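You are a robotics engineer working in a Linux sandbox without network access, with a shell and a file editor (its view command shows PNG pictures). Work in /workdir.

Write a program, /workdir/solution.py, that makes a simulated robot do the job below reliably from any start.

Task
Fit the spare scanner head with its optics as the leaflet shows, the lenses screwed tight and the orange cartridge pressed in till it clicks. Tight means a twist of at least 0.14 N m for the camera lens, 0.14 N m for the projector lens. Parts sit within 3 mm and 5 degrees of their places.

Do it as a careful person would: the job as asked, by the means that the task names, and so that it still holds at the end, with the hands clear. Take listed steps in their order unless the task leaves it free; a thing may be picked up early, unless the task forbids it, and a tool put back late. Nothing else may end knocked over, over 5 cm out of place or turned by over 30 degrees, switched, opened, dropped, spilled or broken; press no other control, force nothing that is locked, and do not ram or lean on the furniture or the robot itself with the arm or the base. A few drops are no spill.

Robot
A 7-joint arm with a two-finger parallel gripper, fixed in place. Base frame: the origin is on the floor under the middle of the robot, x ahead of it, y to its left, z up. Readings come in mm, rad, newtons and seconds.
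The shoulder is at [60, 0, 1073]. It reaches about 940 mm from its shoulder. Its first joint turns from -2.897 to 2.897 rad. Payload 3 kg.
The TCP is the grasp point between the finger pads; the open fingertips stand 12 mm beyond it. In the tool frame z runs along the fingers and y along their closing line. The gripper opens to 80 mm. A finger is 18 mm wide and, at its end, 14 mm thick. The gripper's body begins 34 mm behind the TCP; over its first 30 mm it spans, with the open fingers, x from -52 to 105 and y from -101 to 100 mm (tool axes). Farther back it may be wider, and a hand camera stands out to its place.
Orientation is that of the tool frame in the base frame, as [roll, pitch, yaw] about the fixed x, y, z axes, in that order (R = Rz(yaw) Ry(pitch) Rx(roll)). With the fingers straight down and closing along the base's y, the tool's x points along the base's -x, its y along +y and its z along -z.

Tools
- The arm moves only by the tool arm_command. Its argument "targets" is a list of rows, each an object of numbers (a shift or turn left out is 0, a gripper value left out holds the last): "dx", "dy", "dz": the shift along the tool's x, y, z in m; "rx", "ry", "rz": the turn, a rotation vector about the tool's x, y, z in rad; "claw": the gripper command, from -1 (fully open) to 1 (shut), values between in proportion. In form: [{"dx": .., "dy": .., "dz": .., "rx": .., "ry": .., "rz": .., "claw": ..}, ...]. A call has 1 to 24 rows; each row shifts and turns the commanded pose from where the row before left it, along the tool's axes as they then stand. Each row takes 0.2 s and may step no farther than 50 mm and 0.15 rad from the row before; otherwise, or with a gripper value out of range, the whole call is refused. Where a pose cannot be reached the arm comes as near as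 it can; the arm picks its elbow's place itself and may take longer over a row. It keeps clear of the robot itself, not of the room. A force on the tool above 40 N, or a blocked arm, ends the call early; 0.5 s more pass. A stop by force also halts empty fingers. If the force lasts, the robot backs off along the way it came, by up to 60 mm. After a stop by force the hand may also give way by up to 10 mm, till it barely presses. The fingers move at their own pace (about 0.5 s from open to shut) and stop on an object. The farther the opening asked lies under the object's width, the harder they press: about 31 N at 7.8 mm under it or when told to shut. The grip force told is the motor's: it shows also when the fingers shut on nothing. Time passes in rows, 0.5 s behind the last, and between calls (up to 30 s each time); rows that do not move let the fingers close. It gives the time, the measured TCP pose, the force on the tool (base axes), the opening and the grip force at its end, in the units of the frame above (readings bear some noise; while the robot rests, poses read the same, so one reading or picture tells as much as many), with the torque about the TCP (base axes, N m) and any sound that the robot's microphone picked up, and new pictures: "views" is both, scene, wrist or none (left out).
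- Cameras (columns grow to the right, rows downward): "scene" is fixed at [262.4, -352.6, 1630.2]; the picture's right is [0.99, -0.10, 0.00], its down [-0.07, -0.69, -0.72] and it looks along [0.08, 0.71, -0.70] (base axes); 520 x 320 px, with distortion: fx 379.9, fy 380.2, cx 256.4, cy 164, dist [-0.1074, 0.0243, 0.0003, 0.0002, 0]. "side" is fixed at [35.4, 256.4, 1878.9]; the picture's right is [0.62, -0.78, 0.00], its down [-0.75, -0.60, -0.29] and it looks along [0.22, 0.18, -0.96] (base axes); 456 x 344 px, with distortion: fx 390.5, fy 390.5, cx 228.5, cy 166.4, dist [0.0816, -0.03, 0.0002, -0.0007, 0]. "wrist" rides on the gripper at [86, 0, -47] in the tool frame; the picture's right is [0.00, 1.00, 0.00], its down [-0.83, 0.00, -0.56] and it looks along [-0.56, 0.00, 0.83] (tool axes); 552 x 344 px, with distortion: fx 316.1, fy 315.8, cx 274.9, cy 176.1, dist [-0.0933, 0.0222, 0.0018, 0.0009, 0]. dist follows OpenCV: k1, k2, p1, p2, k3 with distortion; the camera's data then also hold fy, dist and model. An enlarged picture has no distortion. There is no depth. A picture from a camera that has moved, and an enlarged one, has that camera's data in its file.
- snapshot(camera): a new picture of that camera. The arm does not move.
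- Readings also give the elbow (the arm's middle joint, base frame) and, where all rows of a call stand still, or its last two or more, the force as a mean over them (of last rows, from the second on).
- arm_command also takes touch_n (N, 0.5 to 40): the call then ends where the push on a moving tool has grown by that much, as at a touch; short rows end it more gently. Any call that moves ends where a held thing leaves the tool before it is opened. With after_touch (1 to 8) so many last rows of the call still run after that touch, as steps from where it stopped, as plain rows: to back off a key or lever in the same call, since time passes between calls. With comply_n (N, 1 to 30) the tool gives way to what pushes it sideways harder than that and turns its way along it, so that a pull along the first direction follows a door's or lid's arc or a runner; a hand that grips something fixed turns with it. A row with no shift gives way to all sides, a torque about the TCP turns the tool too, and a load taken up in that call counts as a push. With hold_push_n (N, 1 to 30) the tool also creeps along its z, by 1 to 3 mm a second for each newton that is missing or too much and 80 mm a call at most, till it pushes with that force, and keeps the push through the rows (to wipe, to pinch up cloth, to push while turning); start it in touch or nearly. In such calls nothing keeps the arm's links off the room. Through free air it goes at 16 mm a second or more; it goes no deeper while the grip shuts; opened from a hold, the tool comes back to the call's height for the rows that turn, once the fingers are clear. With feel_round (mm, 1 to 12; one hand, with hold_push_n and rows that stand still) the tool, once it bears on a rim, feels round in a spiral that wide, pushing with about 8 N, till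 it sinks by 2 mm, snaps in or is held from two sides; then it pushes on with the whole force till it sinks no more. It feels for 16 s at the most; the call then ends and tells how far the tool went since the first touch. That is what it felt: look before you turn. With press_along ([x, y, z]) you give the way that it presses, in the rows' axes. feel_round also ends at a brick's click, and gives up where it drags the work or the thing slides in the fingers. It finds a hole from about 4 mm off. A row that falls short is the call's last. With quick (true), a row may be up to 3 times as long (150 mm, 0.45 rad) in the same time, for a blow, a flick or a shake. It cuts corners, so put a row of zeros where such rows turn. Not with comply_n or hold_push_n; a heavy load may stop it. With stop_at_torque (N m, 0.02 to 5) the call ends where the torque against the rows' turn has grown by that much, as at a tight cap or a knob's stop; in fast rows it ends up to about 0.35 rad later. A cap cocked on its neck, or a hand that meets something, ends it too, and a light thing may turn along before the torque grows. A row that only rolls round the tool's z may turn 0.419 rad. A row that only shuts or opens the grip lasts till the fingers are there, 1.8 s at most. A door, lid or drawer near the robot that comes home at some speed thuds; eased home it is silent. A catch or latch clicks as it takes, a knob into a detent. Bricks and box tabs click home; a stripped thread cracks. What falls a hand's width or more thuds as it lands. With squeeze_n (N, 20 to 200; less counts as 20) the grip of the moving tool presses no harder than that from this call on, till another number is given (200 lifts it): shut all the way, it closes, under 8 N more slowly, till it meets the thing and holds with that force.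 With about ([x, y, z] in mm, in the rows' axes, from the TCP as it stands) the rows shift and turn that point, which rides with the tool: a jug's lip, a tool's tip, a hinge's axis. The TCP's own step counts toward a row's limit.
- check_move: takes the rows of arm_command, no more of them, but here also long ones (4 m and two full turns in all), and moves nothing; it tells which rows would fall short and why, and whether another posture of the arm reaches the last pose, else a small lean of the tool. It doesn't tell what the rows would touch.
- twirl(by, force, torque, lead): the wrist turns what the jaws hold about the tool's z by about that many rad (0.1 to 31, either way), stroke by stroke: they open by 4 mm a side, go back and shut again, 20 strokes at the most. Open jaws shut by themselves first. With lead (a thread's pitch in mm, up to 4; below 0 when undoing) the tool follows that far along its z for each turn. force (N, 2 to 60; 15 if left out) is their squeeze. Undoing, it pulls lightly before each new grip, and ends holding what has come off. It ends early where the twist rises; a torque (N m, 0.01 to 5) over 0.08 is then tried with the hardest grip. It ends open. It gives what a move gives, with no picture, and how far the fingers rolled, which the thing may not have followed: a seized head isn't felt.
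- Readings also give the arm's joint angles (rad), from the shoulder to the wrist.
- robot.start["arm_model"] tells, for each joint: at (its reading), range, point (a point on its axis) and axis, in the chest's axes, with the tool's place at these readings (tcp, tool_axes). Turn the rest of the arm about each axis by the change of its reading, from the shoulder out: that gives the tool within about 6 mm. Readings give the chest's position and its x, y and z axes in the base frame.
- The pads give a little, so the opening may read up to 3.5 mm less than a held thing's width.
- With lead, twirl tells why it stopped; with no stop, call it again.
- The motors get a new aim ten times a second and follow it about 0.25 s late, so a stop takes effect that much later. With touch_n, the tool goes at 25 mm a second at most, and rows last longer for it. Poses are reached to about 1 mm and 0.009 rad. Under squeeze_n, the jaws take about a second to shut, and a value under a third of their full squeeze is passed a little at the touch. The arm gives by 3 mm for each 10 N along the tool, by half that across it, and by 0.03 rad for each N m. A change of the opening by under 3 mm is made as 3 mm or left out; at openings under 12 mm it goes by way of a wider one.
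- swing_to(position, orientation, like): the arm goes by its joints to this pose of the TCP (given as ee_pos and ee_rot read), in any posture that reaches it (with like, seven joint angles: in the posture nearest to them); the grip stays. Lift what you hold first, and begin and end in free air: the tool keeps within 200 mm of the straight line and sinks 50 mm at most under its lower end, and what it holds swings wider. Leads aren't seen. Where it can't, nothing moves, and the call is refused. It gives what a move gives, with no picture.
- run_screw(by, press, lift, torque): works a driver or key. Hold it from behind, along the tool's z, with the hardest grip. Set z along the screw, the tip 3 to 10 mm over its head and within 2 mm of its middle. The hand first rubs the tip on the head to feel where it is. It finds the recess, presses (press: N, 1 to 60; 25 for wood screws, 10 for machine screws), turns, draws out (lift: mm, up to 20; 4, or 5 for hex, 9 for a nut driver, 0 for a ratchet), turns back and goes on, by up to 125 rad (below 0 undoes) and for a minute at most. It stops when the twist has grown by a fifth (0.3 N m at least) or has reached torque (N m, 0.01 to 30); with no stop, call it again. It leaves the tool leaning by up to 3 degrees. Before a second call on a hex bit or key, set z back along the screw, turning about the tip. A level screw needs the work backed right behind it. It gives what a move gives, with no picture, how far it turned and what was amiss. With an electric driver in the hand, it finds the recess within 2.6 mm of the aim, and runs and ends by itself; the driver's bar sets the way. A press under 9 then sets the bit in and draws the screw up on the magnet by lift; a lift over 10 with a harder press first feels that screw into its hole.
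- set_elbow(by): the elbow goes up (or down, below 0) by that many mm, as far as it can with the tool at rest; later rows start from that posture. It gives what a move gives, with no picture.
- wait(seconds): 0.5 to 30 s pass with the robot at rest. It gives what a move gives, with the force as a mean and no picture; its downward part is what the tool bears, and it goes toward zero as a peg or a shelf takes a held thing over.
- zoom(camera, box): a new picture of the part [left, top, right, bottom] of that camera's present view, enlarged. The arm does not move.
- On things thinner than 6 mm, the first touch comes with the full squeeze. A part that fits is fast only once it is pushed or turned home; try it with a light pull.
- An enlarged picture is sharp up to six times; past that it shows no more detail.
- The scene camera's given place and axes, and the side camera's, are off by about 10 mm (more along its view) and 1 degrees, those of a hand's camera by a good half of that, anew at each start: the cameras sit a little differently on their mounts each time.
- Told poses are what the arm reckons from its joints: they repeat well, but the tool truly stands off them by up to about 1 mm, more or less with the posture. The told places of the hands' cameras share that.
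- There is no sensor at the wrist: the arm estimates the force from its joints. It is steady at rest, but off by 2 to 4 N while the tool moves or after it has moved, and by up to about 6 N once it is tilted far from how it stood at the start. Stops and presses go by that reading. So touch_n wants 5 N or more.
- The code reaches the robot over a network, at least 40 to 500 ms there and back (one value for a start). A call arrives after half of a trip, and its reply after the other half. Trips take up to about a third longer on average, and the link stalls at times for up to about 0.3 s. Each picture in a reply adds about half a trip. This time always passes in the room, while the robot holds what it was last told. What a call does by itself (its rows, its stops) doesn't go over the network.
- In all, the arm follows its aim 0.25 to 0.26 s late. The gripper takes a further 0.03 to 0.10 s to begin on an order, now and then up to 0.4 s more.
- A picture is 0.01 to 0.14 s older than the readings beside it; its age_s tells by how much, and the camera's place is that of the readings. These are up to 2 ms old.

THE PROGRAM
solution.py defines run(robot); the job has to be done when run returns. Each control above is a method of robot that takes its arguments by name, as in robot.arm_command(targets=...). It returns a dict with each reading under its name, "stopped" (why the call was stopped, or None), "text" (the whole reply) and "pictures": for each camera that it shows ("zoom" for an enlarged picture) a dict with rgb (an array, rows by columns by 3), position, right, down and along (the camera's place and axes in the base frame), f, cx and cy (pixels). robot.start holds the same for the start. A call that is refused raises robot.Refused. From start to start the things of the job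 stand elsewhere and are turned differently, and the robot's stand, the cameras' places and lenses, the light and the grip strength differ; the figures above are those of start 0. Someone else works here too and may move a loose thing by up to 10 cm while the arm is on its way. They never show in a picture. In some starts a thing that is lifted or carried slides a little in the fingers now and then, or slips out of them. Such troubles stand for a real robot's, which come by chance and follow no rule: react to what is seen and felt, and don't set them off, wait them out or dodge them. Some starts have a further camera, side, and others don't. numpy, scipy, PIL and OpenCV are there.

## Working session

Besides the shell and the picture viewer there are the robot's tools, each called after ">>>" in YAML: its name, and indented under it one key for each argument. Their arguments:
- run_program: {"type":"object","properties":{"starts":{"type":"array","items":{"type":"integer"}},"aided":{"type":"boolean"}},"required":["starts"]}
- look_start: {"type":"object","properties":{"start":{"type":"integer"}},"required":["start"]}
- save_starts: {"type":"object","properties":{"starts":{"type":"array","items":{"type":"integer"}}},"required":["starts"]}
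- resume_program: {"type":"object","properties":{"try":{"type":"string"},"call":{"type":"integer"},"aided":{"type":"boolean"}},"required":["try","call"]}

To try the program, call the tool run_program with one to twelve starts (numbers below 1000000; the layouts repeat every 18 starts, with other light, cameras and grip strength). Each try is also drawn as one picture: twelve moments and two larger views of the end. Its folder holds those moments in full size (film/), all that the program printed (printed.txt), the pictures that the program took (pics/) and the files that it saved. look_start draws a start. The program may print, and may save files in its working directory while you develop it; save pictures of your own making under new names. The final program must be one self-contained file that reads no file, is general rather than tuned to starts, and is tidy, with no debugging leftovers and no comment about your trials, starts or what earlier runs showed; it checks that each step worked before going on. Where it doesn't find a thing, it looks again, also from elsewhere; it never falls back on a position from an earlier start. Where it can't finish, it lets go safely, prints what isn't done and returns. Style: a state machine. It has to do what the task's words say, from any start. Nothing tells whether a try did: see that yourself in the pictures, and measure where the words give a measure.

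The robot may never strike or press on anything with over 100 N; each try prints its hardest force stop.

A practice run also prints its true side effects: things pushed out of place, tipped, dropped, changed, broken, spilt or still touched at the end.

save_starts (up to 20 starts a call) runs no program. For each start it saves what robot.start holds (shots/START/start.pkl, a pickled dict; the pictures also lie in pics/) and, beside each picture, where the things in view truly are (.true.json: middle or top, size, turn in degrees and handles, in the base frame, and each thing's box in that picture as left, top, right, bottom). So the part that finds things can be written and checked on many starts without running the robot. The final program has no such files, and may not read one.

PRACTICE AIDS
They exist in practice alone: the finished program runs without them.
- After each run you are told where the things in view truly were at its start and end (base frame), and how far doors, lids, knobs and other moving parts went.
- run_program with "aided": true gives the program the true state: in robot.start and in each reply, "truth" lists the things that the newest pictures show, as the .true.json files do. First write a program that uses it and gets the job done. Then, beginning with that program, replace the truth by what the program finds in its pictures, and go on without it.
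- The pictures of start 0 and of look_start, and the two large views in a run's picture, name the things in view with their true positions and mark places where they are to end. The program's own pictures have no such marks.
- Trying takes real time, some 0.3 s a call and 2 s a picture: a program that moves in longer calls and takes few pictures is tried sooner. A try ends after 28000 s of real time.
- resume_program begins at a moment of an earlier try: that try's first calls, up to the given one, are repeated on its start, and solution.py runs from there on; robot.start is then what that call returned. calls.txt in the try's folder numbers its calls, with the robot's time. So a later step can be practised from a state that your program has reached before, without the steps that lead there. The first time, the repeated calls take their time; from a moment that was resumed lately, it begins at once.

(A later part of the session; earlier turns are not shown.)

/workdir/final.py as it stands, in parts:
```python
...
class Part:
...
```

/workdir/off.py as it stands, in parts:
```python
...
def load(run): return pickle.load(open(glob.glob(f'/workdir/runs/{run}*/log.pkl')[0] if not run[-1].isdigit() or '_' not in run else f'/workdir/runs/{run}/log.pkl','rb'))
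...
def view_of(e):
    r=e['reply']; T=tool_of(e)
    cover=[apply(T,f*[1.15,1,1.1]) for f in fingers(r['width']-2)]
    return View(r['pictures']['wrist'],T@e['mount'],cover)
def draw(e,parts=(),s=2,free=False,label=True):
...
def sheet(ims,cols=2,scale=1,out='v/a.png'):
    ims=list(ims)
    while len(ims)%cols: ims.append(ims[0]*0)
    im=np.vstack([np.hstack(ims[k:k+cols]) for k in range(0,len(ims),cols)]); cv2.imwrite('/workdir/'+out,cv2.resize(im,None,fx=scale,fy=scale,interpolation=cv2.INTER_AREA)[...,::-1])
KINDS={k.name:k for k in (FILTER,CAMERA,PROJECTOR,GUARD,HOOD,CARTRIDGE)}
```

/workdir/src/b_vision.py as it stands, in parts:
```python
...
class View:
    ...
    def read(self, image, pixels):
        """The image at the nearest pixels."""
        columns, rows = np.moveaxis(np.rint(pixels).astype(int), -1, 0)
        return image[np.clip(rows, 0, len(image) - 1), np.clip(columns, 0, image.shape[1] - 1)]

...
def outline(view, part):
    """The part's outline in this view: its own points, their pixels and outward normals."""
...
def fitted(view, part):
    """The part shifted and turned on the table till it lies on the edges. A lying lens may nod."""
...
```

>>> run_program:
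  starts: [192,193,194,195,196,197,198,199,200,201,202,203]

```text
start 192: the program ran to its end; ended at 817 s after 479 calls; force stops 0; side effects: none; picture: runs/038_start192/film.png
truly, at the start (base frame, mm): blue filter middle [122.0, 586.0, 749.0], turned 161.0 degrees; lens hood middle [530.0, 196.0, 754.0], turned -140.0 degrees; blue filter middle [147.0, 644.0, 749.0], turned 39.0 degrees; lens hood middle [748.0, 145.0, 754.0], turned 24.0 degrees; blue filter middle [202.0, 586.0, 749.0], turned -154.0 degrees; lens hood middle [698.0, 297.0, 754.0], turned 98.0 degrees; yellow lens guard middle [401.0, 352.0, 752.0], turned -43.0 degrees; camera lens middle [296.0, 584.0, 765.0], turned 4.0 degrees; projector lens middle [268.0, 497.0, 765.0], turned -106.0 degrees; camera lens middle [311.0, 722.0, 765.0], turned 122.0 degrees; drying cartridge middle [345.0, 319.0, 751.0], turned 155.0 degrees
truly, at the end (base frame, mm): blue filter middle [403.0, 516.0, 804.0], turned 162.0 degrees; lens hood middle [403.0, 516.0, 839.0], turned -140.0 degrees; blue filter middle [530.0, 389.0, 804.0], turned 36.0 degrees; lens hood middle [530.0, 389.0, 839.0], turned 24.0 degrees; blue filter middle [467.0, 452.0, 804.0], turned -168.0 degrees; lens hood middle [467.0, 453.0, 839.0], turned 89.0 degrees; yellow lens guard middle [466.0, 452.0, 807.0], turned -45.0 degrees; camera lens middle [403.0, 516.0, 820.0], turned 73.0 degrees; projector lens middle [466.0, 452.0, 820.0], turned -37.0 degrees; camera lens middle [530.0, 389.0, 820.0], turned 172.0 degrees; drying cartridge middle [576.0, 343.0, 814.0], turned 141.0 degrees; leaflet middle [584.0, 535.0, 958.0], turned -45.0 degrees; spare scanner head middle [484.0, 434.0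, 773.0], turned -45.0 degrees
The head is fitted.
real 653 cpu 71 14:48:34

start 193: the program ran to its end; ended at 805 s after 490 calls; force stops 0; side effects: none; picture: runs/038_start193/film.png
truly, at the start (base frame, mm): blue filter middle [349.0, 511.0, 749.0], turned 134.0 degrees; lens hood middle [812.0, 287.0, 754.0], turned -83.0 degrees; blue filter middle [386.0, 572.0, 749.0], turned 106.0 degrees; lens hood middle [726.0, 206.0, 754.0], turned -127.0 degrees; blue filter middle [364.0, 643.0, 749.0], turned 44.0 degrees; lens hood middle [735.0, 103.0, 754.0], turned 141.0 degrees; yellow lens guard middle [472.0, 272.0, 752.0], turned 151.0 degrees; camera lens middle [306.0, 407.0, 765.0], turned 4.0 degrees; projector lens middle [264.0, 531.0, 765.0], turned 17.0 degrees; camera lens middle [145.0, 662.0, 765.0], turned -28.0 degrees; drying cartridge middle [577.0, 132.0, 751.0], turned 153.0 degrees; leaflet middle [619.0, 499.0, 958.0], turned -45.0 degrees; spare scanner head middle [520.0, 400.0, 773.0], turned -45.0 degrees
truly, at the end (base frame, mm): blue filter middle [439.0, 481.0, 804.0], turned 170.0 degrees; lens hood middle [566.0, 353.0, 839.0], turned -1.0 degrees; blue filter middle [502.0, 417.0, 804.0], turned 166.0 degrees; lens hood middle [503.0, 418.0, 839.0], turned -127.0 degrees; blue filter middle [566.0, 354.0, 804.0], turned 62.0 degrees; lens hood middle [438.0, 480.0, 839.0], turned 141.0 degrees; yellow lens guard middle [503.0, 417.0, 807.0], turned 135.0 degrees; camera lens middle [438.0, 481.0, 820.0], turned 73.0 degrees; projector lens middle [502.0, 417.0, 820.0], turned 86.0 degrees; camera lens middle [566.0, 354.0, 820.0], turned 41.0 degrees; drying cartridge middle [612.0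, 308.0, 814.0], turned 38.0 degrees; leaflet middle [619.0, 499.0, 958.0], turned -45.0 degrees; spare scanner head middle [520.0, 399.0, 773.0], turned -45.0 degrees
The head is fitted.
real 652 cpu 70 14:48:36

start 194: the program ran to its end; ended at 875 s after 567 calls; force stops 0; side effects: none; picture: runs/038_start194/film.png
truly, at the start (base frame, mm): blue filter middle [424.0, 651.0, 749.0], turned 164.0 degrees; lens hood middle [594.0, 212.0, 754.0], turned -100.0 degrees; blue filter middle [391.0, 808.0, 749.0], turned -130.0 degrees; lens hood middle [840.0, 271.0, 754.0], turned -40.0 degrees; blue filter middle [312.0, 701.0, 749.0], turned -41.0 degrees; lens hood middle [649.0, 138.0, 754.0], turned 178.0 degrees; yellow lens guard middle [435.0, 333.0, 752.0], turned -44.0 degrees; camera lens middle [298.0, 567.0, 765.0], turned 98.0 degrees; projector lens middle [265.0, 761.0, 765.0], turned -29.0 degrees; camera lens middle [170.0, 629.0, 765.0], turned 17.0 degrees; drying cartridge middle [520.0, 351.0, 751.0], turned -75.0 degrees; spare scanner head middle [555.0, 435.0, 773.0], turned -45.0 degrees; leaflet middle [654.0, 534.0, 958.0], turned -45.0 degrees
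truly, at the end (base frame, mm): blue filter middle [537.0, 452.0, 804.0], turned 151.0 degrees; lens hood middle [474.0, 516.0, 839.0], turned -100.0 degrees; blue filter middle [601.0, 389.0, 804.0], turned 129.0 degrees; lens hood middle [601.0, 389.0, 839.0], turned -35.0 degrees; blue filter middle [473.0, 516.0, 804.0], turned -73.0 degrees; lens hood middle [537.0, 453.0, 839.0], turned 178.0 degrees; yellow lens guard middle [538.0, 453.0, 807.0], turned -45.0 degrees; camera lens middle [473.0, 516.0, 820.0], turned 174.0 degrees; projector lens middle [537.0, 452.0, 820.0], turned 39.0 degrees; camera lens middle [601.0, 389.0, 820.0], turned 86.0 degrees; drying cartridge middle [647.0, 343.0, 814.0], turned 48.0 degrees; leaflet middle [654.0, 534.0, 958.0], turned -45.0 degrees; spare scanner head middle [555.0, 435.0, 773.0], turned -45.0 degrees
The head is fitted.
real 745 cpu 103 14:48:17

start 195: the program ran to its end; ended at 907 s after 515 calls; force stops 0; side effects: none; picture: runs/038_start195/film.png
truly, at the start (base frame, mm): blue filter middle [551.0, 211.0, 749.0], turned -45.0 degrees; lens hood middle [486.0, -446.0, 754.0], turned 125.0 degrees; blue filter middle [471.0, 131.0, 749.0], turned 146.0 degrees; lens hood middle [599.0, -384.0, 754.0], turned 30.0 degrees; blue filter middle [483.0, 214.0, 749.0], turned -91.0 degrees; lens hood middle [450.0, -331.0, 754.0], turned -152.0 degrees; yellow lens guard middle [426.0, -151.0, 752.0], turned -94.0 degrees; camera lens middle [552.0, 91.0, 765.0], turned 139.0 degrees; projector lens middle [689.0, 176.0, 765.0], turned -35.0 degrees; camera lens middle [448.0, 33.0, 765.0], turned -28.0 degrees; drying cartridge middle [665.0, -442.0, 751.0], turned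 -83.0 degrees; leaflet middle [690.0, -135.0, 958.0], turned -90.0 degrees; spare scanner head middle [550.0, -135.0, 773.0], turned -90.0 degrees
truly, at the end (base frame, mm): blue filter middle [550.0, -200.0, 804.0], turned -27.0 degrees; lens hood middle [549.0, -111.0, 839.0], turned 125.0 degrees; blue filter middle [549.0, -20.0, 804.0], turned 132.0 degrees; lens hood middle [550.0, -201.0, 839.0], turned -53.0 degrees; blue filter middle [550.0, -110.0, 804.0], turned -91.0 degrees; lens hood middle [549.0, -20.0, 839.0], turned -152.0 degrees; yellow lens guard middle [550.0, -110.0, 807.0], turned -90.0 degrees; camera lens middle [550.0, -200.0, 820.0], turned -179.0 degrees; projector lens middle [550.0, -110.0, 820.0], turned 80.0 degrees; camera lens middle [549.0, -20.0, 820.0], turned 53.0 degrees; drying cartridge middle [550.0, -265.0, 814.0], turned -41.0 degrees; leaflet middle [692.0, -135.0, 958.0], turned -90.0 degrees; spare scanner head middle [550.0, -135.0, 773.0], turned -90.0 degrees
set_down: the projector lens did not come down on the table
The head is fitted.
real 841 cpu 191 14:48:56

start 196: the program ran to its end; ended at 976 s after 559 calls; force stops 0; side effects: none; picture: runs/038_start196/film.png
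truly, at the start (base frame, mm): blue filter middle [229.0, -294.0, 749.0], turned 135.0 degrees; lens hood middle [208.0, -599.0, 754.0], turned -129.0 degrees; blue filter middle [407.0, -213.0, 749.0], turned -102.0 degrees; lens hood middle [140.0, -473.0, 754.0], turned -169.0 degrees; blue filter middle [494.0, -185.0, 749.0], turned 26.0 degrees; lens hood middle [179.0, -781.0, 754.0], turned -4.0 degrees; yellow lens guard middle [285.0, -336.0, 752.0], turned -140.0 degrees; camera lens middle [544.0, -233.0, 765.0], turned -121.0 degrees; projector lens middle [678.0, -248.0, 765.0], turned 120.0 degrees; camera lens middle [674.0, -96.0, 765.0], turned 125.0 degrees; drying cartridge middle [263.0, -660.0, 751.0], turned 129.0 degrees; spare scanner head middle [364.0, -414.0, 773.0], turned -135.0 degrees; leaflet middle [464.0, -513.0, 958.0], turned -135.0 degrees
truly, at the end (base frame, mm): blue filter middle [446.0, -332.0, 804.0], turned 135.0 degrees; lens hood middle [381.0, -396.0, 839.0], turned 176.0 degrees; blue filter middle [382.0, -396.0, 804.0], turned -102.0 degrees; lens hood middle [445.0, -333.0, 839.0], turned -169.0 degrees; blue filter middle [318.0, -460.0, 804.0], turned 31.0 degrees; lens hood middle [319.0, -460.0, 839.0], turned 6.0 degrees; yellow lens guard middle [382.0, -396.0, 807.0], turned -135.0 degrees; camera lens middle [445.0, -332.0, 820.0], turned -53.0 degrees; projector lens middle [382.0, -396.0, 820.0], turned -171.0 degrees; camera lens middle [318.0, -459.0, 820.0], turned -159.0 degrees; drying cartridge middle [272.0, -505.0, 814.0], turned -84.0 degrees; leaflet middle [464.0, -514.0, 958.0], turned -135.0 degrees; spare scanner head middle [364.0, -413.0, 773.0], turned -135.0 degrees
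bring: the arm was stopped: stopped in row 5: the held thing left the tool; the commanded pose is now the measured one
The head is fitted.
real 793 cpu 117 14:48:36

start 197: the program ran to its end; ended at 887 s after 563 calls; force stops 1, the hardest at 40 N; side effects: none; picture: runs/038_start197/film.png
truly, at the start (base frame, mm): blue filter middle [462.0, 291.0, 749.0], turned 17.0 degrees; lens hood middle [630.0, -185.0, 754.0], turned 46.0 degrees; blue filter middle [754.0, 362.0, 749.0], turned -88.0 degrees; lens hood middle [719.0, -306.0, 754.0], turned 34.0 degrees; blue filter middle [579.0, 325.0, 749.0], turned -56.0 degrees; lens hood middle [496.0, -295.0, 754.0], turned 139.0 degrees; yellow lens guard middle [457.0, 52.0, 752.0], turned -92.0 degrees; camera lens middle [711.0, 461.0, 765.0], turned 118.0 degrees; projector lens middle [556.0, 437.0, 765.0], turned -145.0 degrees; camera lens middle [466.0, 517.0, 765.0], turned 60.0 degrees; drying cartridge middle [511.0, -188.0, 751.0], turned 14.0 degrees
truly, at the end (base frame, mm): blue filter middle [600.0, 180.0, 804.0], turned 16.0 degrees; lens hood middle [600.0, 90.0, 839.0], turned -13.0 degrees; blue filter middle [600.0, 0.0, 804.0], turned -180.0 degrees; lens hood middle [601.0, 0.0, 839.0], turned 41.0 degrees; blue filter middle [600.0, 90.0, 804.0], turned -26.0 degrees; lens hood middle [600.0, 179.0, 839.0], turned 139.0 degrees; yellow lens guard middle [601.0, 90.0, 807.0], turned -90.0 degrees; camera lens middle [600.0, 0.0, 820.0], turned -173.0 degrees; projector lens middle [600.0, 90.0, 820.0], turned -76.0 degrees; camera lens middle [600.0, 180.0, 820.0], turned 128.0 degrees; drying cartridge middle [600.0, -65.0, 814.0], turned -143.0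 degrees; leaflet middle [741.0, 65.0, 958.0], turned -90.0 degrees; spare scanner head middle [600.0, 65.0, 773.0], turned -90.0 degrees
set_down: the arm was stopped: stopped in row 1: the held thing left the tool; the commanded pose is now the measured one
set_down: the cartridge did not come down on the table
The head is fitted.
real 760 cpu 108 14:48:18

start 198: the program ran to its end; ended at 788 s after 479 calls; force stops 0; side effects: none; picture: runs/038_start198/film.png
truly, at the start (base frame, mm): blue filter middle [98.0, 796.0, 749.0], turned 40.0 degrees; lens hood middle [672.0, 113.0, 754.0], turned 137.0 degrees; blue filter middle [185.0, 694.0, 749.0], turned -174.0 degrees; lens hood middle [681.0, 220.0, 754.0], turned 163.0 degrees; blue filter middle [69.0, 646.0, 749.0], turned -105.0 degrees; lens hood middle [592.0, 261.0, 754.0], turned -145.0 degrees; yellow lens guard middle [356.0, 259.0, 752.0], turned -34.0 degrees; camera lens middle [134.0, 463.0, 765.0], turned 73.0 degrees; projector lens middle [208.0, 619.0, 765.0], turned -10.0 degrees; camera lens middle [93.0, 568.0, 765.0], turned -152.0 degrees; drying cartridge middle [500.0, 122.0, 751.0], turned -119.0 degrees; leaflet middle [478.0, 499.0, 958.0], turned -45.0 degrees; spare scanner head middle [378.0, 400.0, 773.0], turned -45.0 degrees
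truly, at the end (base frame, mm): blue filter middle [424.0, 353.0, 804.0], turned 39.0 degrees; lens hood middle [360.0, 417.0, 839.0], turned 138.0 degrees; blue filter middle [360.0, 417.0, 804.0], turned -178.0 degrees; lens hood middle [424.0, 354.0, 839.0], turned 163.0 degrees; blue filter middle [297.0, 480.0, 804.0], turned -108.0 degrees; lens hood middle [297.0, 480.0, 839.0], turned -154.0 degrees; yellow lens guard middle [361.0, 417.0, 807.0], turned -45.0 degrees; camera lens middle [297.0, 480.0, 820.0], turned 142.0 degrees; projector lens middle [360.0, 417.0, 820.0], turned 58.0 degrees; camera lens middle [424.0, 353.0, 820.0], turned -82.0 degrees; drying cartridge middle [470.0, 307.0, 814.0], turned 84.0 degrees; leaflet middle [478.0, 499.0, 958.0], turned -45.0 degrees; spare scanner head middle [378.0, 399.0, 773.0], turned -45.0 degrees
The head is fitted.
real 630 cpu 65 14:48:36

start 199: the program ran to its end; ended at 957 s after 536 calls; force stops 0; side effects: none; picture: runs/038_start199/film.png
truly, at the start (base frame, mm): blue filter middle [629.0, 176.0, 749.0], turned 34.0 degrees; lens hood middle [727.0, -311.0, 754.0], turned 127.0 degrees; blue filter middle [708.0, 389.0, 749.0], turned -46.0 degrees; lens hood middle [541.0, -243.0, 754.0], turned 92.0 degrees; blue filter middle [578.0, 290.0, 749.0], turned -18.0 degrees; lens hood middle [579.0, -353.0, 754.0], turned 24.0 degrees; yellow lens guard middle [479.0, 17.0, 752.0], turned 90.0 degrees; camera lens middle [534.0, 228.0, 765.0], turned 80.0 degrees; projector lens middle [424.0, 220.0, 765.0], turned -84.0 degrees; camera lens middle [703.0, 279.0, 765.0], turned 122.0 degrees; drying cartridge middle [462.0, -186.0, 751.0], turned 135.0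 degrees; spare scanner head middle [600.0, -35.0, 773.0], turned -90.0 degrees; leaflet middle [741.0, -35.0, 958.0], turned -90.0 degrees
truly, at the end (base frame, mm): blue filter middle [600.0, -10.0, 804.0], turned -8.0 degrees; lens hood middle [600.0, -100.0, 839.0], turned -150.0 degrees; blue filter middle [600.0, -100.0, 804.0], turned -69.0 degrees; lens hood middle [599.0, 80.0, 839.0], turned 73.0 degrees; blue filter middle [600.0, 80.0, 804.0], turned -18.0 degrees; lens hood middle [600.0, -10.0, 839.0], turned 24.0 degrees; yellow lens guard middle [601.0, -10.0, 807.0], turned 90.0 degrees; camera lens middle [600.0, 80.0, 820.0], turned 150.0 degrees; projector lens middle [600.0, -10.0, 820.0], turned -15.0 degrees; camera lens middle [600.0, -100.0, 820.0], turned -138.0 degrees; drying cartridge middle [600.0, -165.0, 814.0], turned 18.0 degrees; leaflet middle [741.0, -35.0, 958.0], turned -90.0 degrees; spare scanner head middle [600.0, -35.0, 773.0], turned -90.0 degrees
The head is fitted.
real 721 cpu 77 14:48:56

start 200: the program ran to its end; ended at 927 s after 538 calls; force stops 1, the hardest at 40 N; side effects: none; picture: runs/038_start200/film.png
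truly, at the start (base frame, mm): blue filter middle [378.0, 682.0, 749.0], turned -11.0 degrees; lens hood middle [682.0, 348.0, 754.0], turned -41.0 degrees; blue filter middle [202.0, 659.0, 749.0], turned -112.0 degrees; lens hood middle [597.0, 301.0, 754.0], turned 20.0 degrees; blue filter middle [367.0, 770.0, 749.0], turned -110.0 degrees; lens hood middle [640.0, 208.0, 754.0], turned -61.0 degrees; yellow lens guard middle [440.0, 397.0, 752.0], turned -46.0 degrees; camera lens middle [284.0, 505.0, 765.0], turned 122.0 degrees; projector lens middle [112.0, 707.0, 765.0], turned 141.0 degrees; camera lens middle [265.0, 730.0, 765.0], turned -2.0 degrees; drying cartridge middle [808.0, 227.0, 751.0], turned 106.0 degrees; spare scanner head middle [484.0, 506.0, 773.0], turned -45.0 degrees; leaflet middle [584.0, 605.0, 958.0], turned -45.0 degrees
truly, at the end (base frame, mm): blue filter middle [467.0, 523.0, 804.0], turned -71.0 degrees; lens hood middle [530.0, 460.0, 839.0], turned -96.0 degrees; blue filter middle [403.0, 587.0, 804.0], turned -102.0 degrees; lens hood middle [403.0, 587.0, 839.0], turned 11.0 degrees; blue filter middle [530.0, 460.0, 804.0], turned -58.0 degrees; lens hood middle [467.0, 523.0, 839.0], turned -60.0 degrees; yellow lens guard middle [467.0, 523.0, 807.0], turned -45.0 degrees; camera lens middle [403.0, 586.0, 820.0], turned -169.0 degrees; projector lens middle [467.0, 523.0, 820.0], turned -150.0 degrees; camera lens middle [530.0, 459.0, 820.0], turned 33.0 degrees; drying cartridge middle [576.0, 413.0, 814.0], turned 80.0 degrees; leaflet middle [585.0, 606.0, 958.0], turned -45.0 degrees; spare scanner head middle [484.0, 505.0, 773.0], turned -45.0 degrees
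set_down: the filter did not come down on the table
set_down: the filter did not come down on the table
set_down: the arm was stopped: stopped in row 4: the force on the tool passed its limit at 40 N (the readings are from after the stop); the commanded pose is now the measured one
The head is fitted.
real 708 cpu 77 14:48:57

start 201: the program ran to its end; ended at 855 s after 531 calls; force stops 1, the hardest at 40 N; side effects: none; picture: runs/038_start201/film.png
truly, at the start (base frame, mm): blue filter middle [678.0, 237.0, 749.0], turned -121.0 degrees; lens hood middle [472.0, -375.0, 754.0], turned -115.0 degrees; blue filter middle [516.0, 402.0, 749.0], turned 135.0 degrees; lens hood middle [445.0, -248.0, 754.0], turned 39.0 degrees; blue filter middle [552.0, 297.0, 749.0], turned 169.0 degrees; lens hood middle [567.0, -300.0, 754.0], turned 94.0 degrees; yellow lens guard middle [426.0, -21.0, 752.0], turned -81.0 degrees; camera lens middle [388.0, 325.0, 765.0], turned -132.0 degrees; projector lens middle [460.0, 196.0, 765.0], turned -118.0 degrees; camera lens middle [444.0, 420.0, 765.0], turned 132.0 degrees; drying cartridge middle [647.0, -320.0, 751.0], turned -65.0 degrees; leaflet middle [691.0, -35.0, 958.0], turned -90.0 degrees; spare scanner head middle [550.0, -35.0, 773.0], turned -90.0 degrees
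truly, at the end (base frame, mm): blue filter middle [550.0, -100.0, 804.0], turned 156.0 degrees; lens hood middle [549.0, -10.0, 839.0], turned -112.0 degrees; blue filter middle [550.0, -10.0, 804.0], turned 21.0 degrees; lens hood middle [549.0, 80.0, 839.0], turned 39.0 degrees; blue filter middle [550.0, 80.0, 804.0], turned 169.0 degrees; lens hood middle [550.0, -101.0, 839.0], turned 62.0 degrees; yellow lens guard middle [550.0, -11.0, 807.0], turned -90.0 degrees; camera lens middle [550.0, 80.0, 820.0], turned -50.0 degrees; projector lens middle [550.0, -10.0, 820.0], turned -65.0 degrees; camera lens middle [550.0, -100.0, 820.0], turned -161.0 degrees; drying cartridge middle [550.0, -165.0, 814.0], turned -8.0 degrees; leaflet middle [691.0, -35.0, 958.0], turned -90.0 degrees; spare scanner head middle [550.0, -35.0, 773.0], turned -90.0 degrees
The head is fitted.
real 703 cpu 78 14:48:18

start 202: the program ran to its end; ended at 935 s after 486 calls; force stops 0; side effects: none; picture: runs/038_start202/film.png
truly, at the start (base frame, mm): blue filter middle [96.0, 702.0, 749.0], turned -145.0 degrees; lens hood middle [553.0, 277.0, 754.0], turned 32.0 degrees; blue filter middle [94.0, 422.0, 749.0], turned -127.0 degrees; lens hood middle [639.0, 169.0, 754.0], turned 105.0 degrees; blue filter middle [112.0, 483.0, 749.0], turned -15.0 degrees; lens hood middle [511.0, 149.0, 754.0], turned -32.0 degrees; yellow lens guard middle [272.0, 360.0, 752.0], turned -43.0 degrees; camera lens middle [145.0, 546.0, 765.0], turned -164.0 degrees; projector lens middle [6.0, 741.0, 765.0], turned 114.0 degrees; camera lens middle [68.0, 623.0, 765.0], turned 74.0 degrees; drying cartridge middle [441.0, 231.0, 751.0], turned -150.0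 degrees; leaflet middle [442.0, 534.0, 958.0], turned -45.0 degrees; spare scanner head middle [343.0, 435.0, 773.0], turned -45.0 degrees
truly, at the end (base frame, mm): blue filter middle [389.0, 389.0, 804.0], turned -141.0 degrees; lens hood middle [325.0, 453.0, 839.0], turned -28.0 degrees; blue filter middle [262.0, 516.0, 804.0], turned -127.0 degrees; lens hood middle [389.0, 389.0, 839.0], turned 105.0 degrees; blue filter middle [326.0, 452.0, 804.0], turned -15.0 degrees; lens hood middle [261.0, 516.0, 839.0], turned -32.0 degrees; yellow lens guard middle [326.0, 452.0, 807.0], turned -45.0 degrees; camera lens middle [262.0, 516.0, 820.0], turned -96.0 degrees; projector lens middle [325.0, 452.0, 820.0], turned -177.0 degrees; camera lens middle [389.0, 388.0, 820.0], turned 144.0 degrees; drying cartridge middle [435.0, 342.0, 814.0], turned 110.0 degrees; leaflet middle [444.0, 536.0, 958.0], turned -45.0 degrees; spare scanner head middle [343.0, 434.0, 773.0], turned -45.0 degrees
The head is fitted.
real 709 cpu 72 14:48:56

start 203: the program ran to its end; ended at 987 s after 577 calls; force stops 0; side effects: none; picture: runs/038_start203/film.png
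truly, at the start (base frame, mm): blue filter middle [290.0, 479.0, 749.0], turned 37.0 degrees; lens hood middle [756.0, 136.0, 754.0], turned 110.0 degrees; blue filter middle [367.0, 655.0, 749.0], turned -80.0 degrees; lens hood middle [737.0, 284.0, 754.0], turned 8.0 degrees; blue filter middle [348.0, 426.0, 749.0], turned 22.0 degrees; lens hood middle [824.0, 329.0, 754.0], turned -10.0 degrees; yellow lens guard middle [483.0, 337.0, 752.0], turned -40.0 degrees; camera lens middle [158.0, 686.0, 765.0], turned 37.0 degrees; projector lens middle [403.0, 591.0, 765.0], turned -124.0 degrees; camera lens middle [274.0, 599.0, 765.0], turned -44.0 degrees; drying cartridge middle [598.0, 185.0, 751.0], turned 171.0 degrees
truly, at the end (base frame, mm): blue filter middle [538.0, 453.0, 804.0], turned 36.0 degrees; lens hood middle [474.0, 516.0, 839.0], turned 110.0 degrees; blue filter middle [601.0, 389.0, 804.0], turned -25.0 degrees; lens hood middle [538.0, 453.0, 839.0], turned -51.0 degrees; blue filter middle [474.0, 517.0, 804.0], turned 55.0 degrees; lens hood middle [602.0, 389.0, 839.0], turned -19.0 degrees; yellow lens guard middle [538.0, 453.0, 807.0], turned -45.0 degrees; camera lens middle [601.0, 389.0, 820.0], turned 126.0 degrees; projector lens middle [537.0, 453.0, 820.0], turned -42.0 degrees; camera lens middle [474.0, 516.0, 820.0], turned 26.0 degrees; drying cartridge middle [647.0, 343.0, 814.0], turned 39.0 degrees; leaflet middle [654.0, 534.0, 958.0], turned -45.0 degrees; spare scanner head middle [555.0, 435.0, 773.0], turned -45.0 degrees
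bring: the arm was stopped: stopped in row 12: the held thing left the tool; the commanded pose is now the measured one
bring: the arm was stopped: stopped in row 6: the held thing left the tool; the commanded pose is now the measured one
The head is fitted.
real 865 cpu 191 14:48:18
```

```bash
cd /workdir && for s in 197 201; do echo "--- $s"; grep -n -B9 -A5 "passed its limit" runs/038_start$s/trace.txt | cut -c1-175 | head -16; done
```

```text
--- 197
747-  #545 t861 n1 [-92.0 -317.9 37.7 | -0.002 -0.004 -0.004] F[3.1, 1.7, 1.4] Tz0.13 w22.8 q7 -0.82   
748-  #546 t864 n12 [-92.2 -317.9 83.9 | -0.002 -0.004 -0.004] F[2.2, 0.1, 0.5] Tz-0.05 w22.8 q7 -0.75 {'touch_n': 8}  
749-   held [ 0.2  0.  18.7] [-0.  0. -1.]
750-== bring step 10 cpu 108
751-  #547 check every row is in reach
752-  #548 t865 n3 [-92.6 -317.5 132.6 | 0.000 -0.002 -0.004] F[1.0, 0.2, -0.6] Tz-0.12 w22.8 q7 -0.67   
753-  #549 t868 n10 [0.5 -129.5 132.8 | 0.800 0.002 -0.000] F[3.6, 0.6, -0.1] Tz0.04 w22.8 q7 -1.01   
754-   goal [   0.14 -129.85   92.7     0.8    -0.      0.  ]
755-== insert step 10 cpu 108
756:  #550 t870 n12 [0.6 -130.2 102.7 | 0.799 0.002 0.002] F[3.7, -0.3, -1.7] Tz-0.05 w22.8 q7 -1.03 {'touch_n': 8} row 10: the force on the tool passed its limit at 40 N (the
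757-  #551 t873 n3 [-0.1 -130.2 94.3 | 0.799 0.002 -0.004] F[3.6, 0.3, 0.3] Tz0.01 w22.8 q7 -1.04 {'hold_push_n': 12, 'feel_round': 3} row 3: it sank and bears again, or is he
758-  #552 t874 n1 [-0.1 -130.2 94.2 | 0.799 0.002 -0.004] F[3.5, 0.1, 0.3] Tz0.01 w33.8 q7 -1.04   
759-== probe step 10 cpu 108
760-  #553 check every row is in reach
761-  #554 t875 n1 [-0.2 -130.2 124.6 | 0.799 0.002 -0.002] F[2.6, 0.2, -0.3] Tz-0.13 w33.8 q7 -1.02   
--- 201
699-  #513 t827 n1 [-91.9 -356.9 37.7 | -0.006 -0.005 -0.002] F[0.1, 0.9, 1.0] Tz0.16 w22.6 q7 -0.86   
700-  #514 t830 n12 [-91.8 -356.9 83.6 | -0.001 0.000 0.001] F[1.0, 0.8, -0.7] Tz0.06 w22.6 q7 -0.84 {'touch_n': 8}  
701-   held [ 0.37  0.   18.7 ] [-0.  0. -1.]
702-== bring step 10 cpu 79
703-  #515 check every row is in reach
704-  #516 t832 n3 [-91.9 -357.1 133.0 | -0.001 0.000 0.002] F[-1.9, 0.6, -1.0] Tz-0.11 w22.6 q7 -0.83   
705-  #517 t835 n12 [0.7 -129.9 133.0 | 0.796 0.004 -0.004] F[0.1, 1.1, 1.4] Tz0.12 w22.6 q7 -1.09   
706-   goal [   0.26 -129.73   92.7     0.8    -0.      0.  ]
707-== insert step 10 cpu 79
708:  #518 t837 n12 [0.9 -129.8 102.8 | 0.796 0.002 -0.004] F[0.8, 0.2, 0.1] Tz0.27 w22.6 q7 -1.07 {'touch_n': 8} row 10: the force on the tool passed its limit at 40 N (the r
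709-  #519 t840 n3 [0.5 -129.9 94.3 | 0.796 0.004 -0.006] F[-0.4, 0.1, 0.1] Tz0.03 w22.6 q7 -1.07 {'hold_push_n': 12, 'feel_round': 3} row 3: it sank and bears again, or is he
710-  #520 t841 n1 [0.5 -129.9 94.1 | 0.796 0.004 -0.006] F[-0.6, 0.0, -0.4] Tz0.03 w33.6 q7 -1.07   
711-== probe step 10 cpu 79
712-  #521 check every row is in reach
713-  #522 t842 n1 [0.4 -129.9 125.2 | 0.796 0.004 -0.006] F[0.0, 1.2, -1.3] Tz0.05 w33.6 q7 -1.08   
```

```bash
cd /workdir && n=$(grep -n "did not come down" runs/038_start200/trace.txt | head -1 | cut -d: -f1); sed -n "$((n-18)),$((n+34))p" runs/038_start200/trace.txt | grep -v check | cut -c1-150
```

```text
== sight step 2 cpu 37
  #109 t204 n1 [73.3 287.8 106.5 | 2.641 0.396 0.002] F[1.9, -1.6, 0.6] Tz0.12 w41.0 q7 -1.74 {'views': 'wrist'}  
   track True 0.83 [-1.61 -0.34  0.  ]
  #110 t207 n2 [91.7 275.9 53.0 | 2.642 0.403 -0.004] F[1.1, -3.0, 3.0] Tz0.3 w41.0 q7 -1.77   
  #111 t208 n1 [91.5 276.0 52.8 | 2.642 0.403 -0.002] F[1.1, -3.1, 3.2] Tz0.26 w41.0 q7 -1.77 {'views': 'wrist'}  
   track True 0.69 [ 0.31 -0.15  0.  ]
   target filter [104.5  270.06   9.  ] [0. 0. 1.] shift [104.5  270.06  19.56   2.64   0.4    0.  ] 25 16
== take step 2 cpu 38
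  #112 t211 n10 [104.6 270.5 19.6 | 2.634 0.401 -0.004] F[-0.2, -0.2, 0.9] Tz-0.02 w41.0 q7 -1.83 {'touch_n': 8}  
  #113 t212 n1 [104.7 270.5 19.6 | 2.634 0.401 -0.004] F[-0.2, -0.1, 0.9] Tz-0.03 w24.0 q7 -1.83   
  #114 t215 n12 [96.6 275.0 62.6 | 2.634 0.401 -0.004] F[1.2, -0.9, -0.6] Tz0.04 w24.0 q7 -1.79 {'touch_n': 8}  
   held [-4.08 -0.    9.79] [ 0.39 -0.   -0.92]
== set_down step 2 cpu 38
  #116 t219 n8 [-59.9 280.3 62.6 | 2.882 0.401 -0.000] F[0.8, 0.9, 1.7] Tz-0.05 w24.0 q7 -1.56   
  #117 t220 n1 [-59.4 280.5 54.7 | 2.882 0.403 -0.000] F[0.4, 0.3, 0.4] Tz0.18 w24.0 q7 -1.55   
  #118 t222 n12 [-59.7 280.5 44.2 | 2.882 0.401 -0.001] F[-0.7, -2.2, 1.5] Tz0.08 w24.0 q7 -1.54 {'touch_n': 8} row 5: the force on the tool changed b
  #119 t223 n10 [-59.2 280.3 44.1 | 2.880 0.402 0.008] F[-0.3, -2.6, 0.8] Tz0.17 w24.0 q7 -1.54 {'touch_n': 13} row 3: the force on the tool changed b
   !! Setback('the filter did not come down on the table')
== recover step 2 cpu 39
  #120 t224 n3 [-60.0 280.0 103.0 | 2.877 0.400 -0.004] F[0.5, -0.6, -0.3] Tz-0.14 w24.0 q7 -1.62   
== set_down step 2 cpu 39
  #122 t226 n2 [-60.2 320.4 103.4 | 2.877 0.401 -0.004] F[-0.1, -0.5, 1.5] Tz0.14 w24.0 q7 -1.61   
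  #123 t228 n3 [-58.8 320.1 68.1 | 2.875 0.410 0.004] F[1.3, -7.9, 28.1] Tz0.19 w24.0 q7 -1.55   
  #124 t229 n16 [-57.4 321.2 67.8 | 2.873 0.413 0.008] F[1.2, -2.0, 6.5] Tz0.03 w24.0 q7 -1.55 {'touch_n': 8} row 3: the force on the tool changed by 
  #125 t231 n16 [-57.2 321.3 67.8 | 2.871 0.415 0.010] F[1.2, -1.6, 4.5] Tz-0.1 w24.0 q7 -1.54 {'touch_n': 13} row 4: the force on the tool changed by
   !! Setback('the filter did not come down on the table')
== recover step 2 cpu 39
  #126 t233 n3 [-80.9 326.8 122.0 | 2.875 0.414 0.002] F[0.7, 0.6, 0.1] Tz-0.1 w24.0 q7 -1.57   
== set_down step 2 cpu 39
  #128 t235 n3 [-59.6 360.3 122.0 | 3.201 0.395 -0.004] F[1.2, -0.6, -1.1] Tz0.11 w24.0 q7 -1.92   
  #129 t237 n4 [-60.5 359.5 63.8 | 3.199 0.395 -0.004] F[1.1, -1.0, 0.0] Tz-0.01 w24.0 q7 -1.85  row 4: the force on the tool passed its limit at 40 N
   !! Setback('the arm was stopped: stopped in row 4: the force on the tool passed its limit at 40 N (the readings are from after the stop); the comma
== recover step 2 cpu 40
  #130 t238 n3 [-60.7 359.4 123.6 | 3.199 0.395 -0.004] F[-0.8, -1.6, 0.5] Tz0.06 w24.0 q7 -1.92   
== set_down step 2 cpu 40
  #132 t240 n3 [-29.5 400.2 123.4 | 3.521 0.400 0.002] F[0.9, -0.7, -0.4] Tz-0.02 w24.0 q7 -2.33   
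  #133 t242 n0 [-29.4 400.0 123.5 | 3.519 0.400 0.000] F[1.0, -0.1, 1.4] Tz0.06 w24.0 q7 -2.48 {'by': 300}  
  #134 t243 n4 [-29.8 400.4 53.9 | 3.519 0.400 0.002] F[1.3, -0.7, 1.9] Tz0.11 w24.0 q7 -2.44   
  #135 t246 n12 [-29.6 399.3 22.5 | 3.520 0.398 -0.009] F[2.7, 0.0, 3.7] Tz0.15 w24.0 q7 -2.41 {'touch_n': 8} row 11: the force on the tool changed by
  #136 t248 n1 [-30.1 400.2 22.9 | 3.521 0.400 -0.004] F[0.4, 0.3, 1.2] Tz0.03 w41.0 q7 -2.41   
  #137 t249 n2 [-30.1 399.3 71.9 | 3.519 0.400 -0.002] F[2.6, 0.2, -1.3] Tz0.04 w41.0 q7 -2.44   
== choose step 2 cpu 40
  #139 t251 n5 [-28.8 398.2 269.9 | 3.519 0.400 -0.002] F[0.5, 0.0, 1.5] Tz0.05 w41.0 q7 -2.59   
  #140 t253 n7 [-48.3 299.5 269.6 | 2.641 0.333 -0.002] F[2.3, -0.8, -0.1] Tz0.11 w41.0 q7 -1.78   
  #141 t256 n7 [-66.2 199.5 269.9 | 1.758 0.273 -0.002] F[0.9, 0.4, -0.5] Tz-0.13 w41.0 q7 -1.13   
  #142 t258 n7 [-85.4 99.4 269.1 | 0.883 0.209 -0.000] F[0.1, -0.4, 0.7] Tz-0.05 w41.0 q7 -0.54   
  #143 t260 n7 [-104.4 -0.4 269.2 | -0.003 0.150 0.001] F[2.1, -1.1, -0.7] Tz-0.02 w41.0 q7 0.07   
```

```bash
cd /workdir && grep -n -E "loose|target|track F" runs/038_start200/trace.txt | cut -c1-250 | head -9; cat > w1.py <<'EOF'
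exec(open('/workdir/off.py').read())
L=load('038_start200')
es=[e for e in L if 40<e['n']<150]
for e in es: print(e['n'],e['state'],[(k[:4],*p[:2,3].round().astype(int).tolist()) for k,p in e['loose'] if p[1,3]>150])
pick=[e for e in es if e['n'] in (109,)]+[e for e in es if e['n']<109][-3:]
sheet([draw(e,[Part(KINDS[k],p) for k,p in e['loose']],s=1) for e in sorted(pick,key=lambda e:e['n'])],cols=2)
EOF
python3 w1.py
```

```text
47:   loose [('filt', 51, 199), ('filt', 105, 270), ('came', -142, 141), ('came', 5, 313), ('proj', -120, 405), ('filt', -90, 308), ('guar', -108, -47), ('hood', 28, -252), ('hood', -65, -225), ('hood', -101, -320), ('cart', 31, -426)]
58:   target filter [-90.62 308.44   9.  ] [0. 0. 1.] fit [-90.62 308.44  22.    -0.16  -0.    -0.  ] 25 16
95:   target filter [ 49.42 200.54   9.  ] [0. 0. 1.] shift [ 46.09 207.81  19.98   2.     0.7    0.  ] 25 8
120:   target filter [-94.45 234.22   9.  ] [0. 0. 1.] fit [-94.45 234.22  22.     0.     0.     0.  ] 25 16
156:   target filter [104.5  270.06   9.  ] [0. 0. 1.] shift [104.5  270.06  19.56   2.64   0.4    0.  ] 25 16
215:   target filter [-30.4  399.33   9.  ] [0. 0. 1.] fit [-30.4  399.33  22.     0.     0.     0.  ] 25 16
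248:   target camera lens [-141.53  141.8    25.  ] [0. 0. 1.] fit [-141.53  141.8    44.5     0.      0.      0.  ] 38 16
331:   target projector lens [-119.57  405.82   25.  ] [0. 0. 1.] fit [-119.57  405.82   44.5     0.      0.      0.  ] 38 16
427:   target camera lens [-47.95 325.88  25.  ] [0. 0. 1.] fit [-47.95 325.88  44.5    0.     0.     0.  ] 38 16
43 sight [('filt', 51, 199), ('filt', 105, 270), ('came', 5, 313), ('proj', -120, 405), ('filt', -90, 308)]
45 sight [('filt', 106, 270), ('proj', -120, 406), ('came', 5, 314), ('filt', 51, 199)]
68 sight [('filt', 106, 270), ('proj', -120, 406), ('came', 5, 314), ('filt', 51, 199)]
70 sight [('filt', 104, 270), ('proj', -120, 406), ('came', 5, 314)]
85 sight [('filt', 104, 270), ('proj', -120, 406), ('came', 5, 314), ('filt', -94, 234)]
87 sight [('filt', 106, 271), ('came', 5, 314), ('proj', -120, 406)]
109 sight [('filt', 106, 271), ('came', 5, 314), ('proj', -120, 406)]
111 sight [('hood', 3, 314), ('proj', -120, 406)]
144 check_head [('hood', 3, 314), ('proj', -120, 406), ('filt', -30, 400)]
148 sight [('hood', 3, 314), ('proj', -120, 406), ('filt', -30, 400)]
```

View /workdir/v/a.png

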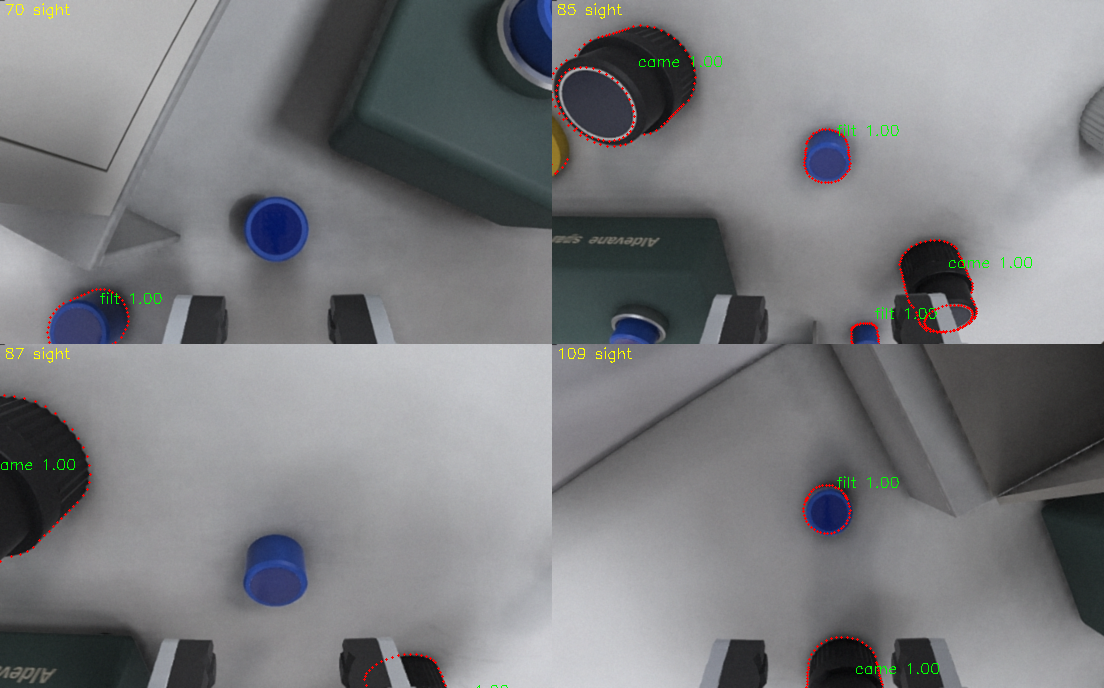

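```bash
cd /workdir && cat > w2.py <<'EOF'
exec(open('/workdir/off.py').read())
import os
cases=[]
for d in sorted(glob.glob('runs/03[678]_*')):
    L=pickle.load(open(d+'/log.pkl','rb'))
    for a,b in zip(L,L[1:]):
        for k,p in a['loose']:
            for k2,p2 in b['loose']:
                if norm((p-p2)[:2,3])<25 and (k!=k2 or abs(p[:3,2]@p2[:3,2])<.7) and not any(k==k3 and norm((p-p3)[:3,3])<10 for k3,p3 in b['loose']):
                    v=view_of(a); share=v.read(v.free,outline(v,Part(KINDS[k2],p2))[1]).mean()
                    print(d[5:],a['n'],a['state'],k,'->',k2,p[:3,3].round(),p2[:3,3].round(),'share %.2f'%share,'old fit %.2f'%fitted(v,Part(KINDS[k],p)).support)
EOF
python3 w2.py
```

```text
036_start171 111 survey camera lens -> hood [-81. 302.  25.] [-81. 304.  14.] share 0.50 old fit 0.64
036_start171 115 survey hood -> camera lens [-81. 304.  14.] [-81. 303.  25.] share 1.00 old fit 0.62
036_start171 140 survey camera lens -> hood [-81. 303.  25.] [-80. 303.  14.] share 0.48 old fit 0.64
036_start171 144 survey hood -> camera lens [-80. 303.  14.] [-81. 302.  25.] share 1.00 old fit 0.62
037_start184 39 survey hood -> camera lens [-61. 328.  14.] [-60. 327.  25.] share 1.00 old fit 0.66
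037_start185 39 survey hood -> camera lens [-83. 316.  14.] [-82. 315.  25.] share 1.00 old fit 0.66
037_start188 466 sight cartridge -> cartridge [-153. -280.   19.] [-160. -280.   12.] share 1.00 old fit 0.22
037_start189 39 survey hood -> camera lens [-82. 303.  14.] [-81. 303.  25.] share 1.00 old fit 0.69
038_start196 267 survey hood -> camera lens [-116. -200.   14.] [-122. -206.   25.] share 1.00 old fit 0.78
038_start196 271 survey camera lens -> hood [-122. -206.   25.] [-116. -201.   14.] share 1.00 old fit 0.48
038_start200 109 sight camera lens -> hood [  5. 314.  25.] [  3. 314.  14.] share 0.55 old fit 0.73
038_start202 420 sight cartridge -> cartridge [ -74. -213.   12.] [ -62. -230.   12.] share 1.00 old fit 1.00
```

```bash
cd /workdir && for s in 195 197; do echo "--- $s"; n=$(grep -n "did not come down" runs/038_start$s/trace.txt | head -1 | cut -d: -f1); sed -n "$((n-13)),$((n+9))p" runs/038_start$s/trace.txt | grep -v check | cut -c1-140; done
```

```text
--- 195
   track True 1.0 [ 0.96 -0.32  0.  ]
   target projector lens [140.78 310.74  25.  ] [0. 0. 1.] shift [140.78 310.74  46.98  -0.48  -0.38   0.  ] 38 16
== take step 4 cpu 42
  #176 t278 n10 [141.0 310.8 47.0 | -0.477 -0.384 -0.002] F[-1.2, -0.3, 1.0] Tz0.11 w54.4 q7 1.26 {'touch_n': 8}  
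  #177 t279 n1 [140.5 310.3 46.8 | -0.480 -0.377 -0.002] F[-0.4, 0.3, 1.5] Tz-0.05 w37.1 q7 1.25   
  #178 t282 n12 [132.2 315.5 90.1 | -0.480 -0.377 -0.002] F[0.7, -0.9, 0.1] Tz-0.26 w37.1 q7 1.23 {'touch_n': 8}  
   held [ 8.1   0.   20.24] [-0.37 -0.   -0.93]
== set_down step 4 cpu 42
  #180 t285 n7 [-0.6 360.3 90.9 | 0.319 -0.386 0.002] F[-0.7, -0.1, 0.2] Tz-0.04 w37.1 q7 0.80   
  #181 t286 n1 [0.1 360.3 81.8 | 0.319 -0.382 0.002] F[-0.6, 0.0, -0.4] Tz0.05 w37.1 q7 0.81   
  #182 t287 n12 [0.1 359.8 66.9 | 0.317 -0.382 0.002] F[-1.1, 0.3, 1.6] Tz0.07 w0.0 q7 0.83 {'touch_n': 8} row 4: the held thing left the to
  #183 t288 n9 [-0.2 359.6 64.3 | 0.317 -0.381 0.002] F[-1.4, 0.2, 1.6] Tz-0.04 w0.0 q7 0.83 {'touch_n': 13} row 3: the force on the tool ch
   !! Setback('the projector lens did not come down on the table')
== recover step 4 cpu 42
  #184 t289 n1 [-0.1 359.8 64.3 | 0.317 -0.382 0.002] F[-1.6, 0.2, 1.8] Tz-0.05 w0.0 q7 0.83   
  #185 t290 n3 [0.1 359.6 124.7 | 0.319 -0.383 0.002] F[-1.8, 0.4, 0.8] Tz-0.25 w0.0 q7 0.69   
== survey step 4 cpu 42
  #187 t292 n4 [-0.1 359.9 270.4 | 0.317 -0.382 0.000] F[-1.0, 0.4, 0.9] Tz-0.19 w0.0 q7 0.15   
  #188 t296 n15 [-103.9 -299.5 269.6 | -0.002 0.150 0.000] F[-0.6, -0.7, 0.6] Tz-0.13 w0.0 q7 -0.81   
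  #189 t298 n1 [-104.8 -300.4 269.7 | -0.002 0.150 0.000] F[-0.8, 0.4, -0.1] Tz-0.05 w0.0 q7 -0.82 {'views': 'wrist'}  
--- 197
   track True 1.0 [0.36 0.2  0.  ]
   target cartridge [ -88.67 -253.13   11.52] [-0.97 -0.24  0.08] shift [-102.21 -256.51   14.5     0.25    0.      0.  ] 24 16
== take step 10 cpu 98
  #473 t754 n9 [-101.9 -256.6 13.9 | 0.245 -0.000 -0.002] F[3.9, 1.3, -0.3] Tz-0.05 w40.2 q7 -0.79 {'touch_n': 8}  
  #474 t755 n1 [-101.9 -256.6 13.9 | 0.245 -0.000 -0.002] F[3.9, 1.3, -0.4] Tz-0.05 w22.5 q7 -0.79   
  #475 t758 n12 [-102.5 -256.3 59.7 | 0.247 0.002 -0.002] F[2.0, 1.0, -1.2] Tz-0.1 w22.5 q7 -0.76 {'touch_n': 8}  
   held [-13.7    0.     2.38] [ 1.   -0.   -0.08]
== set_down step 10 cpu 98
  #477 t760 n6 [-89.4 -279.7 59.8 | 0.959 0.004 0.004] F[3.9, 1.7, 0.0] Tz-0.08 w22.5 q7 -1.40   
  #478 t761 n1 [-90.8 -280.3 48.8 | 0.958 0.003 0.004] F[3.1, 0.6, -0.9] Tz-0.03 w23.5 q7 -1.40   
  #479 t762 n12 [-91.0 -280.1 47.7 | 0.958 0.003 0.004] F[3.6, 0.4, -0.4] Tz0.03 w0.0 q7 -1.40 {'touch_n': 8} row 1: the held thing left the
  #480 t765 n12 [-89.8 -279.7 12.0 | 0.958 0.002 0.002] F[1.9, 0.5, 2.1] Tz0.06 w0.0 q7 -1.39 {'touch_n': 13} row 12: the force on the tool 
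   !! Setback('the cartridge did not come down on the table')
== recover step 10 cpu 99
  #481 t766 n1 [-89.7 -279.7 12.0 | 0.958 0.003 0.004] F[2.3, 0.2, 1.4] Tz0.05 w0.0 q7 -1.39   
  #482 t767 n3 [-89.8 -280.5 71.3 | 0.956 0.002 -0.002] F[3.2, -0.5, -0.8] Tz-0.04 w0.0 q7 -1.40   
== survey step 10 cpu 99
  #484 t769 n5 [-90.1 -279.9 269.2 | 0.956 0.002 -0.002] F[4.0, 0.5, -0.6] Tz0.09 w0.0 q7 -1.40   
  #485 t771 n7 [-104.6 -300.6 270.2 | 0.000 0.144 -0.002] F[3.0, -0.3, -0.3] Tz0.1 w0.0 q7 -0.43   
  #486 t771 n1 [-104.6 -300.4 270.1 | 0.005 0.145 -0.002] F[3.0, 0.0, -0.2] Tz0.09 w0.0 q7 -0.44 {'views': 'wrist'}  
```

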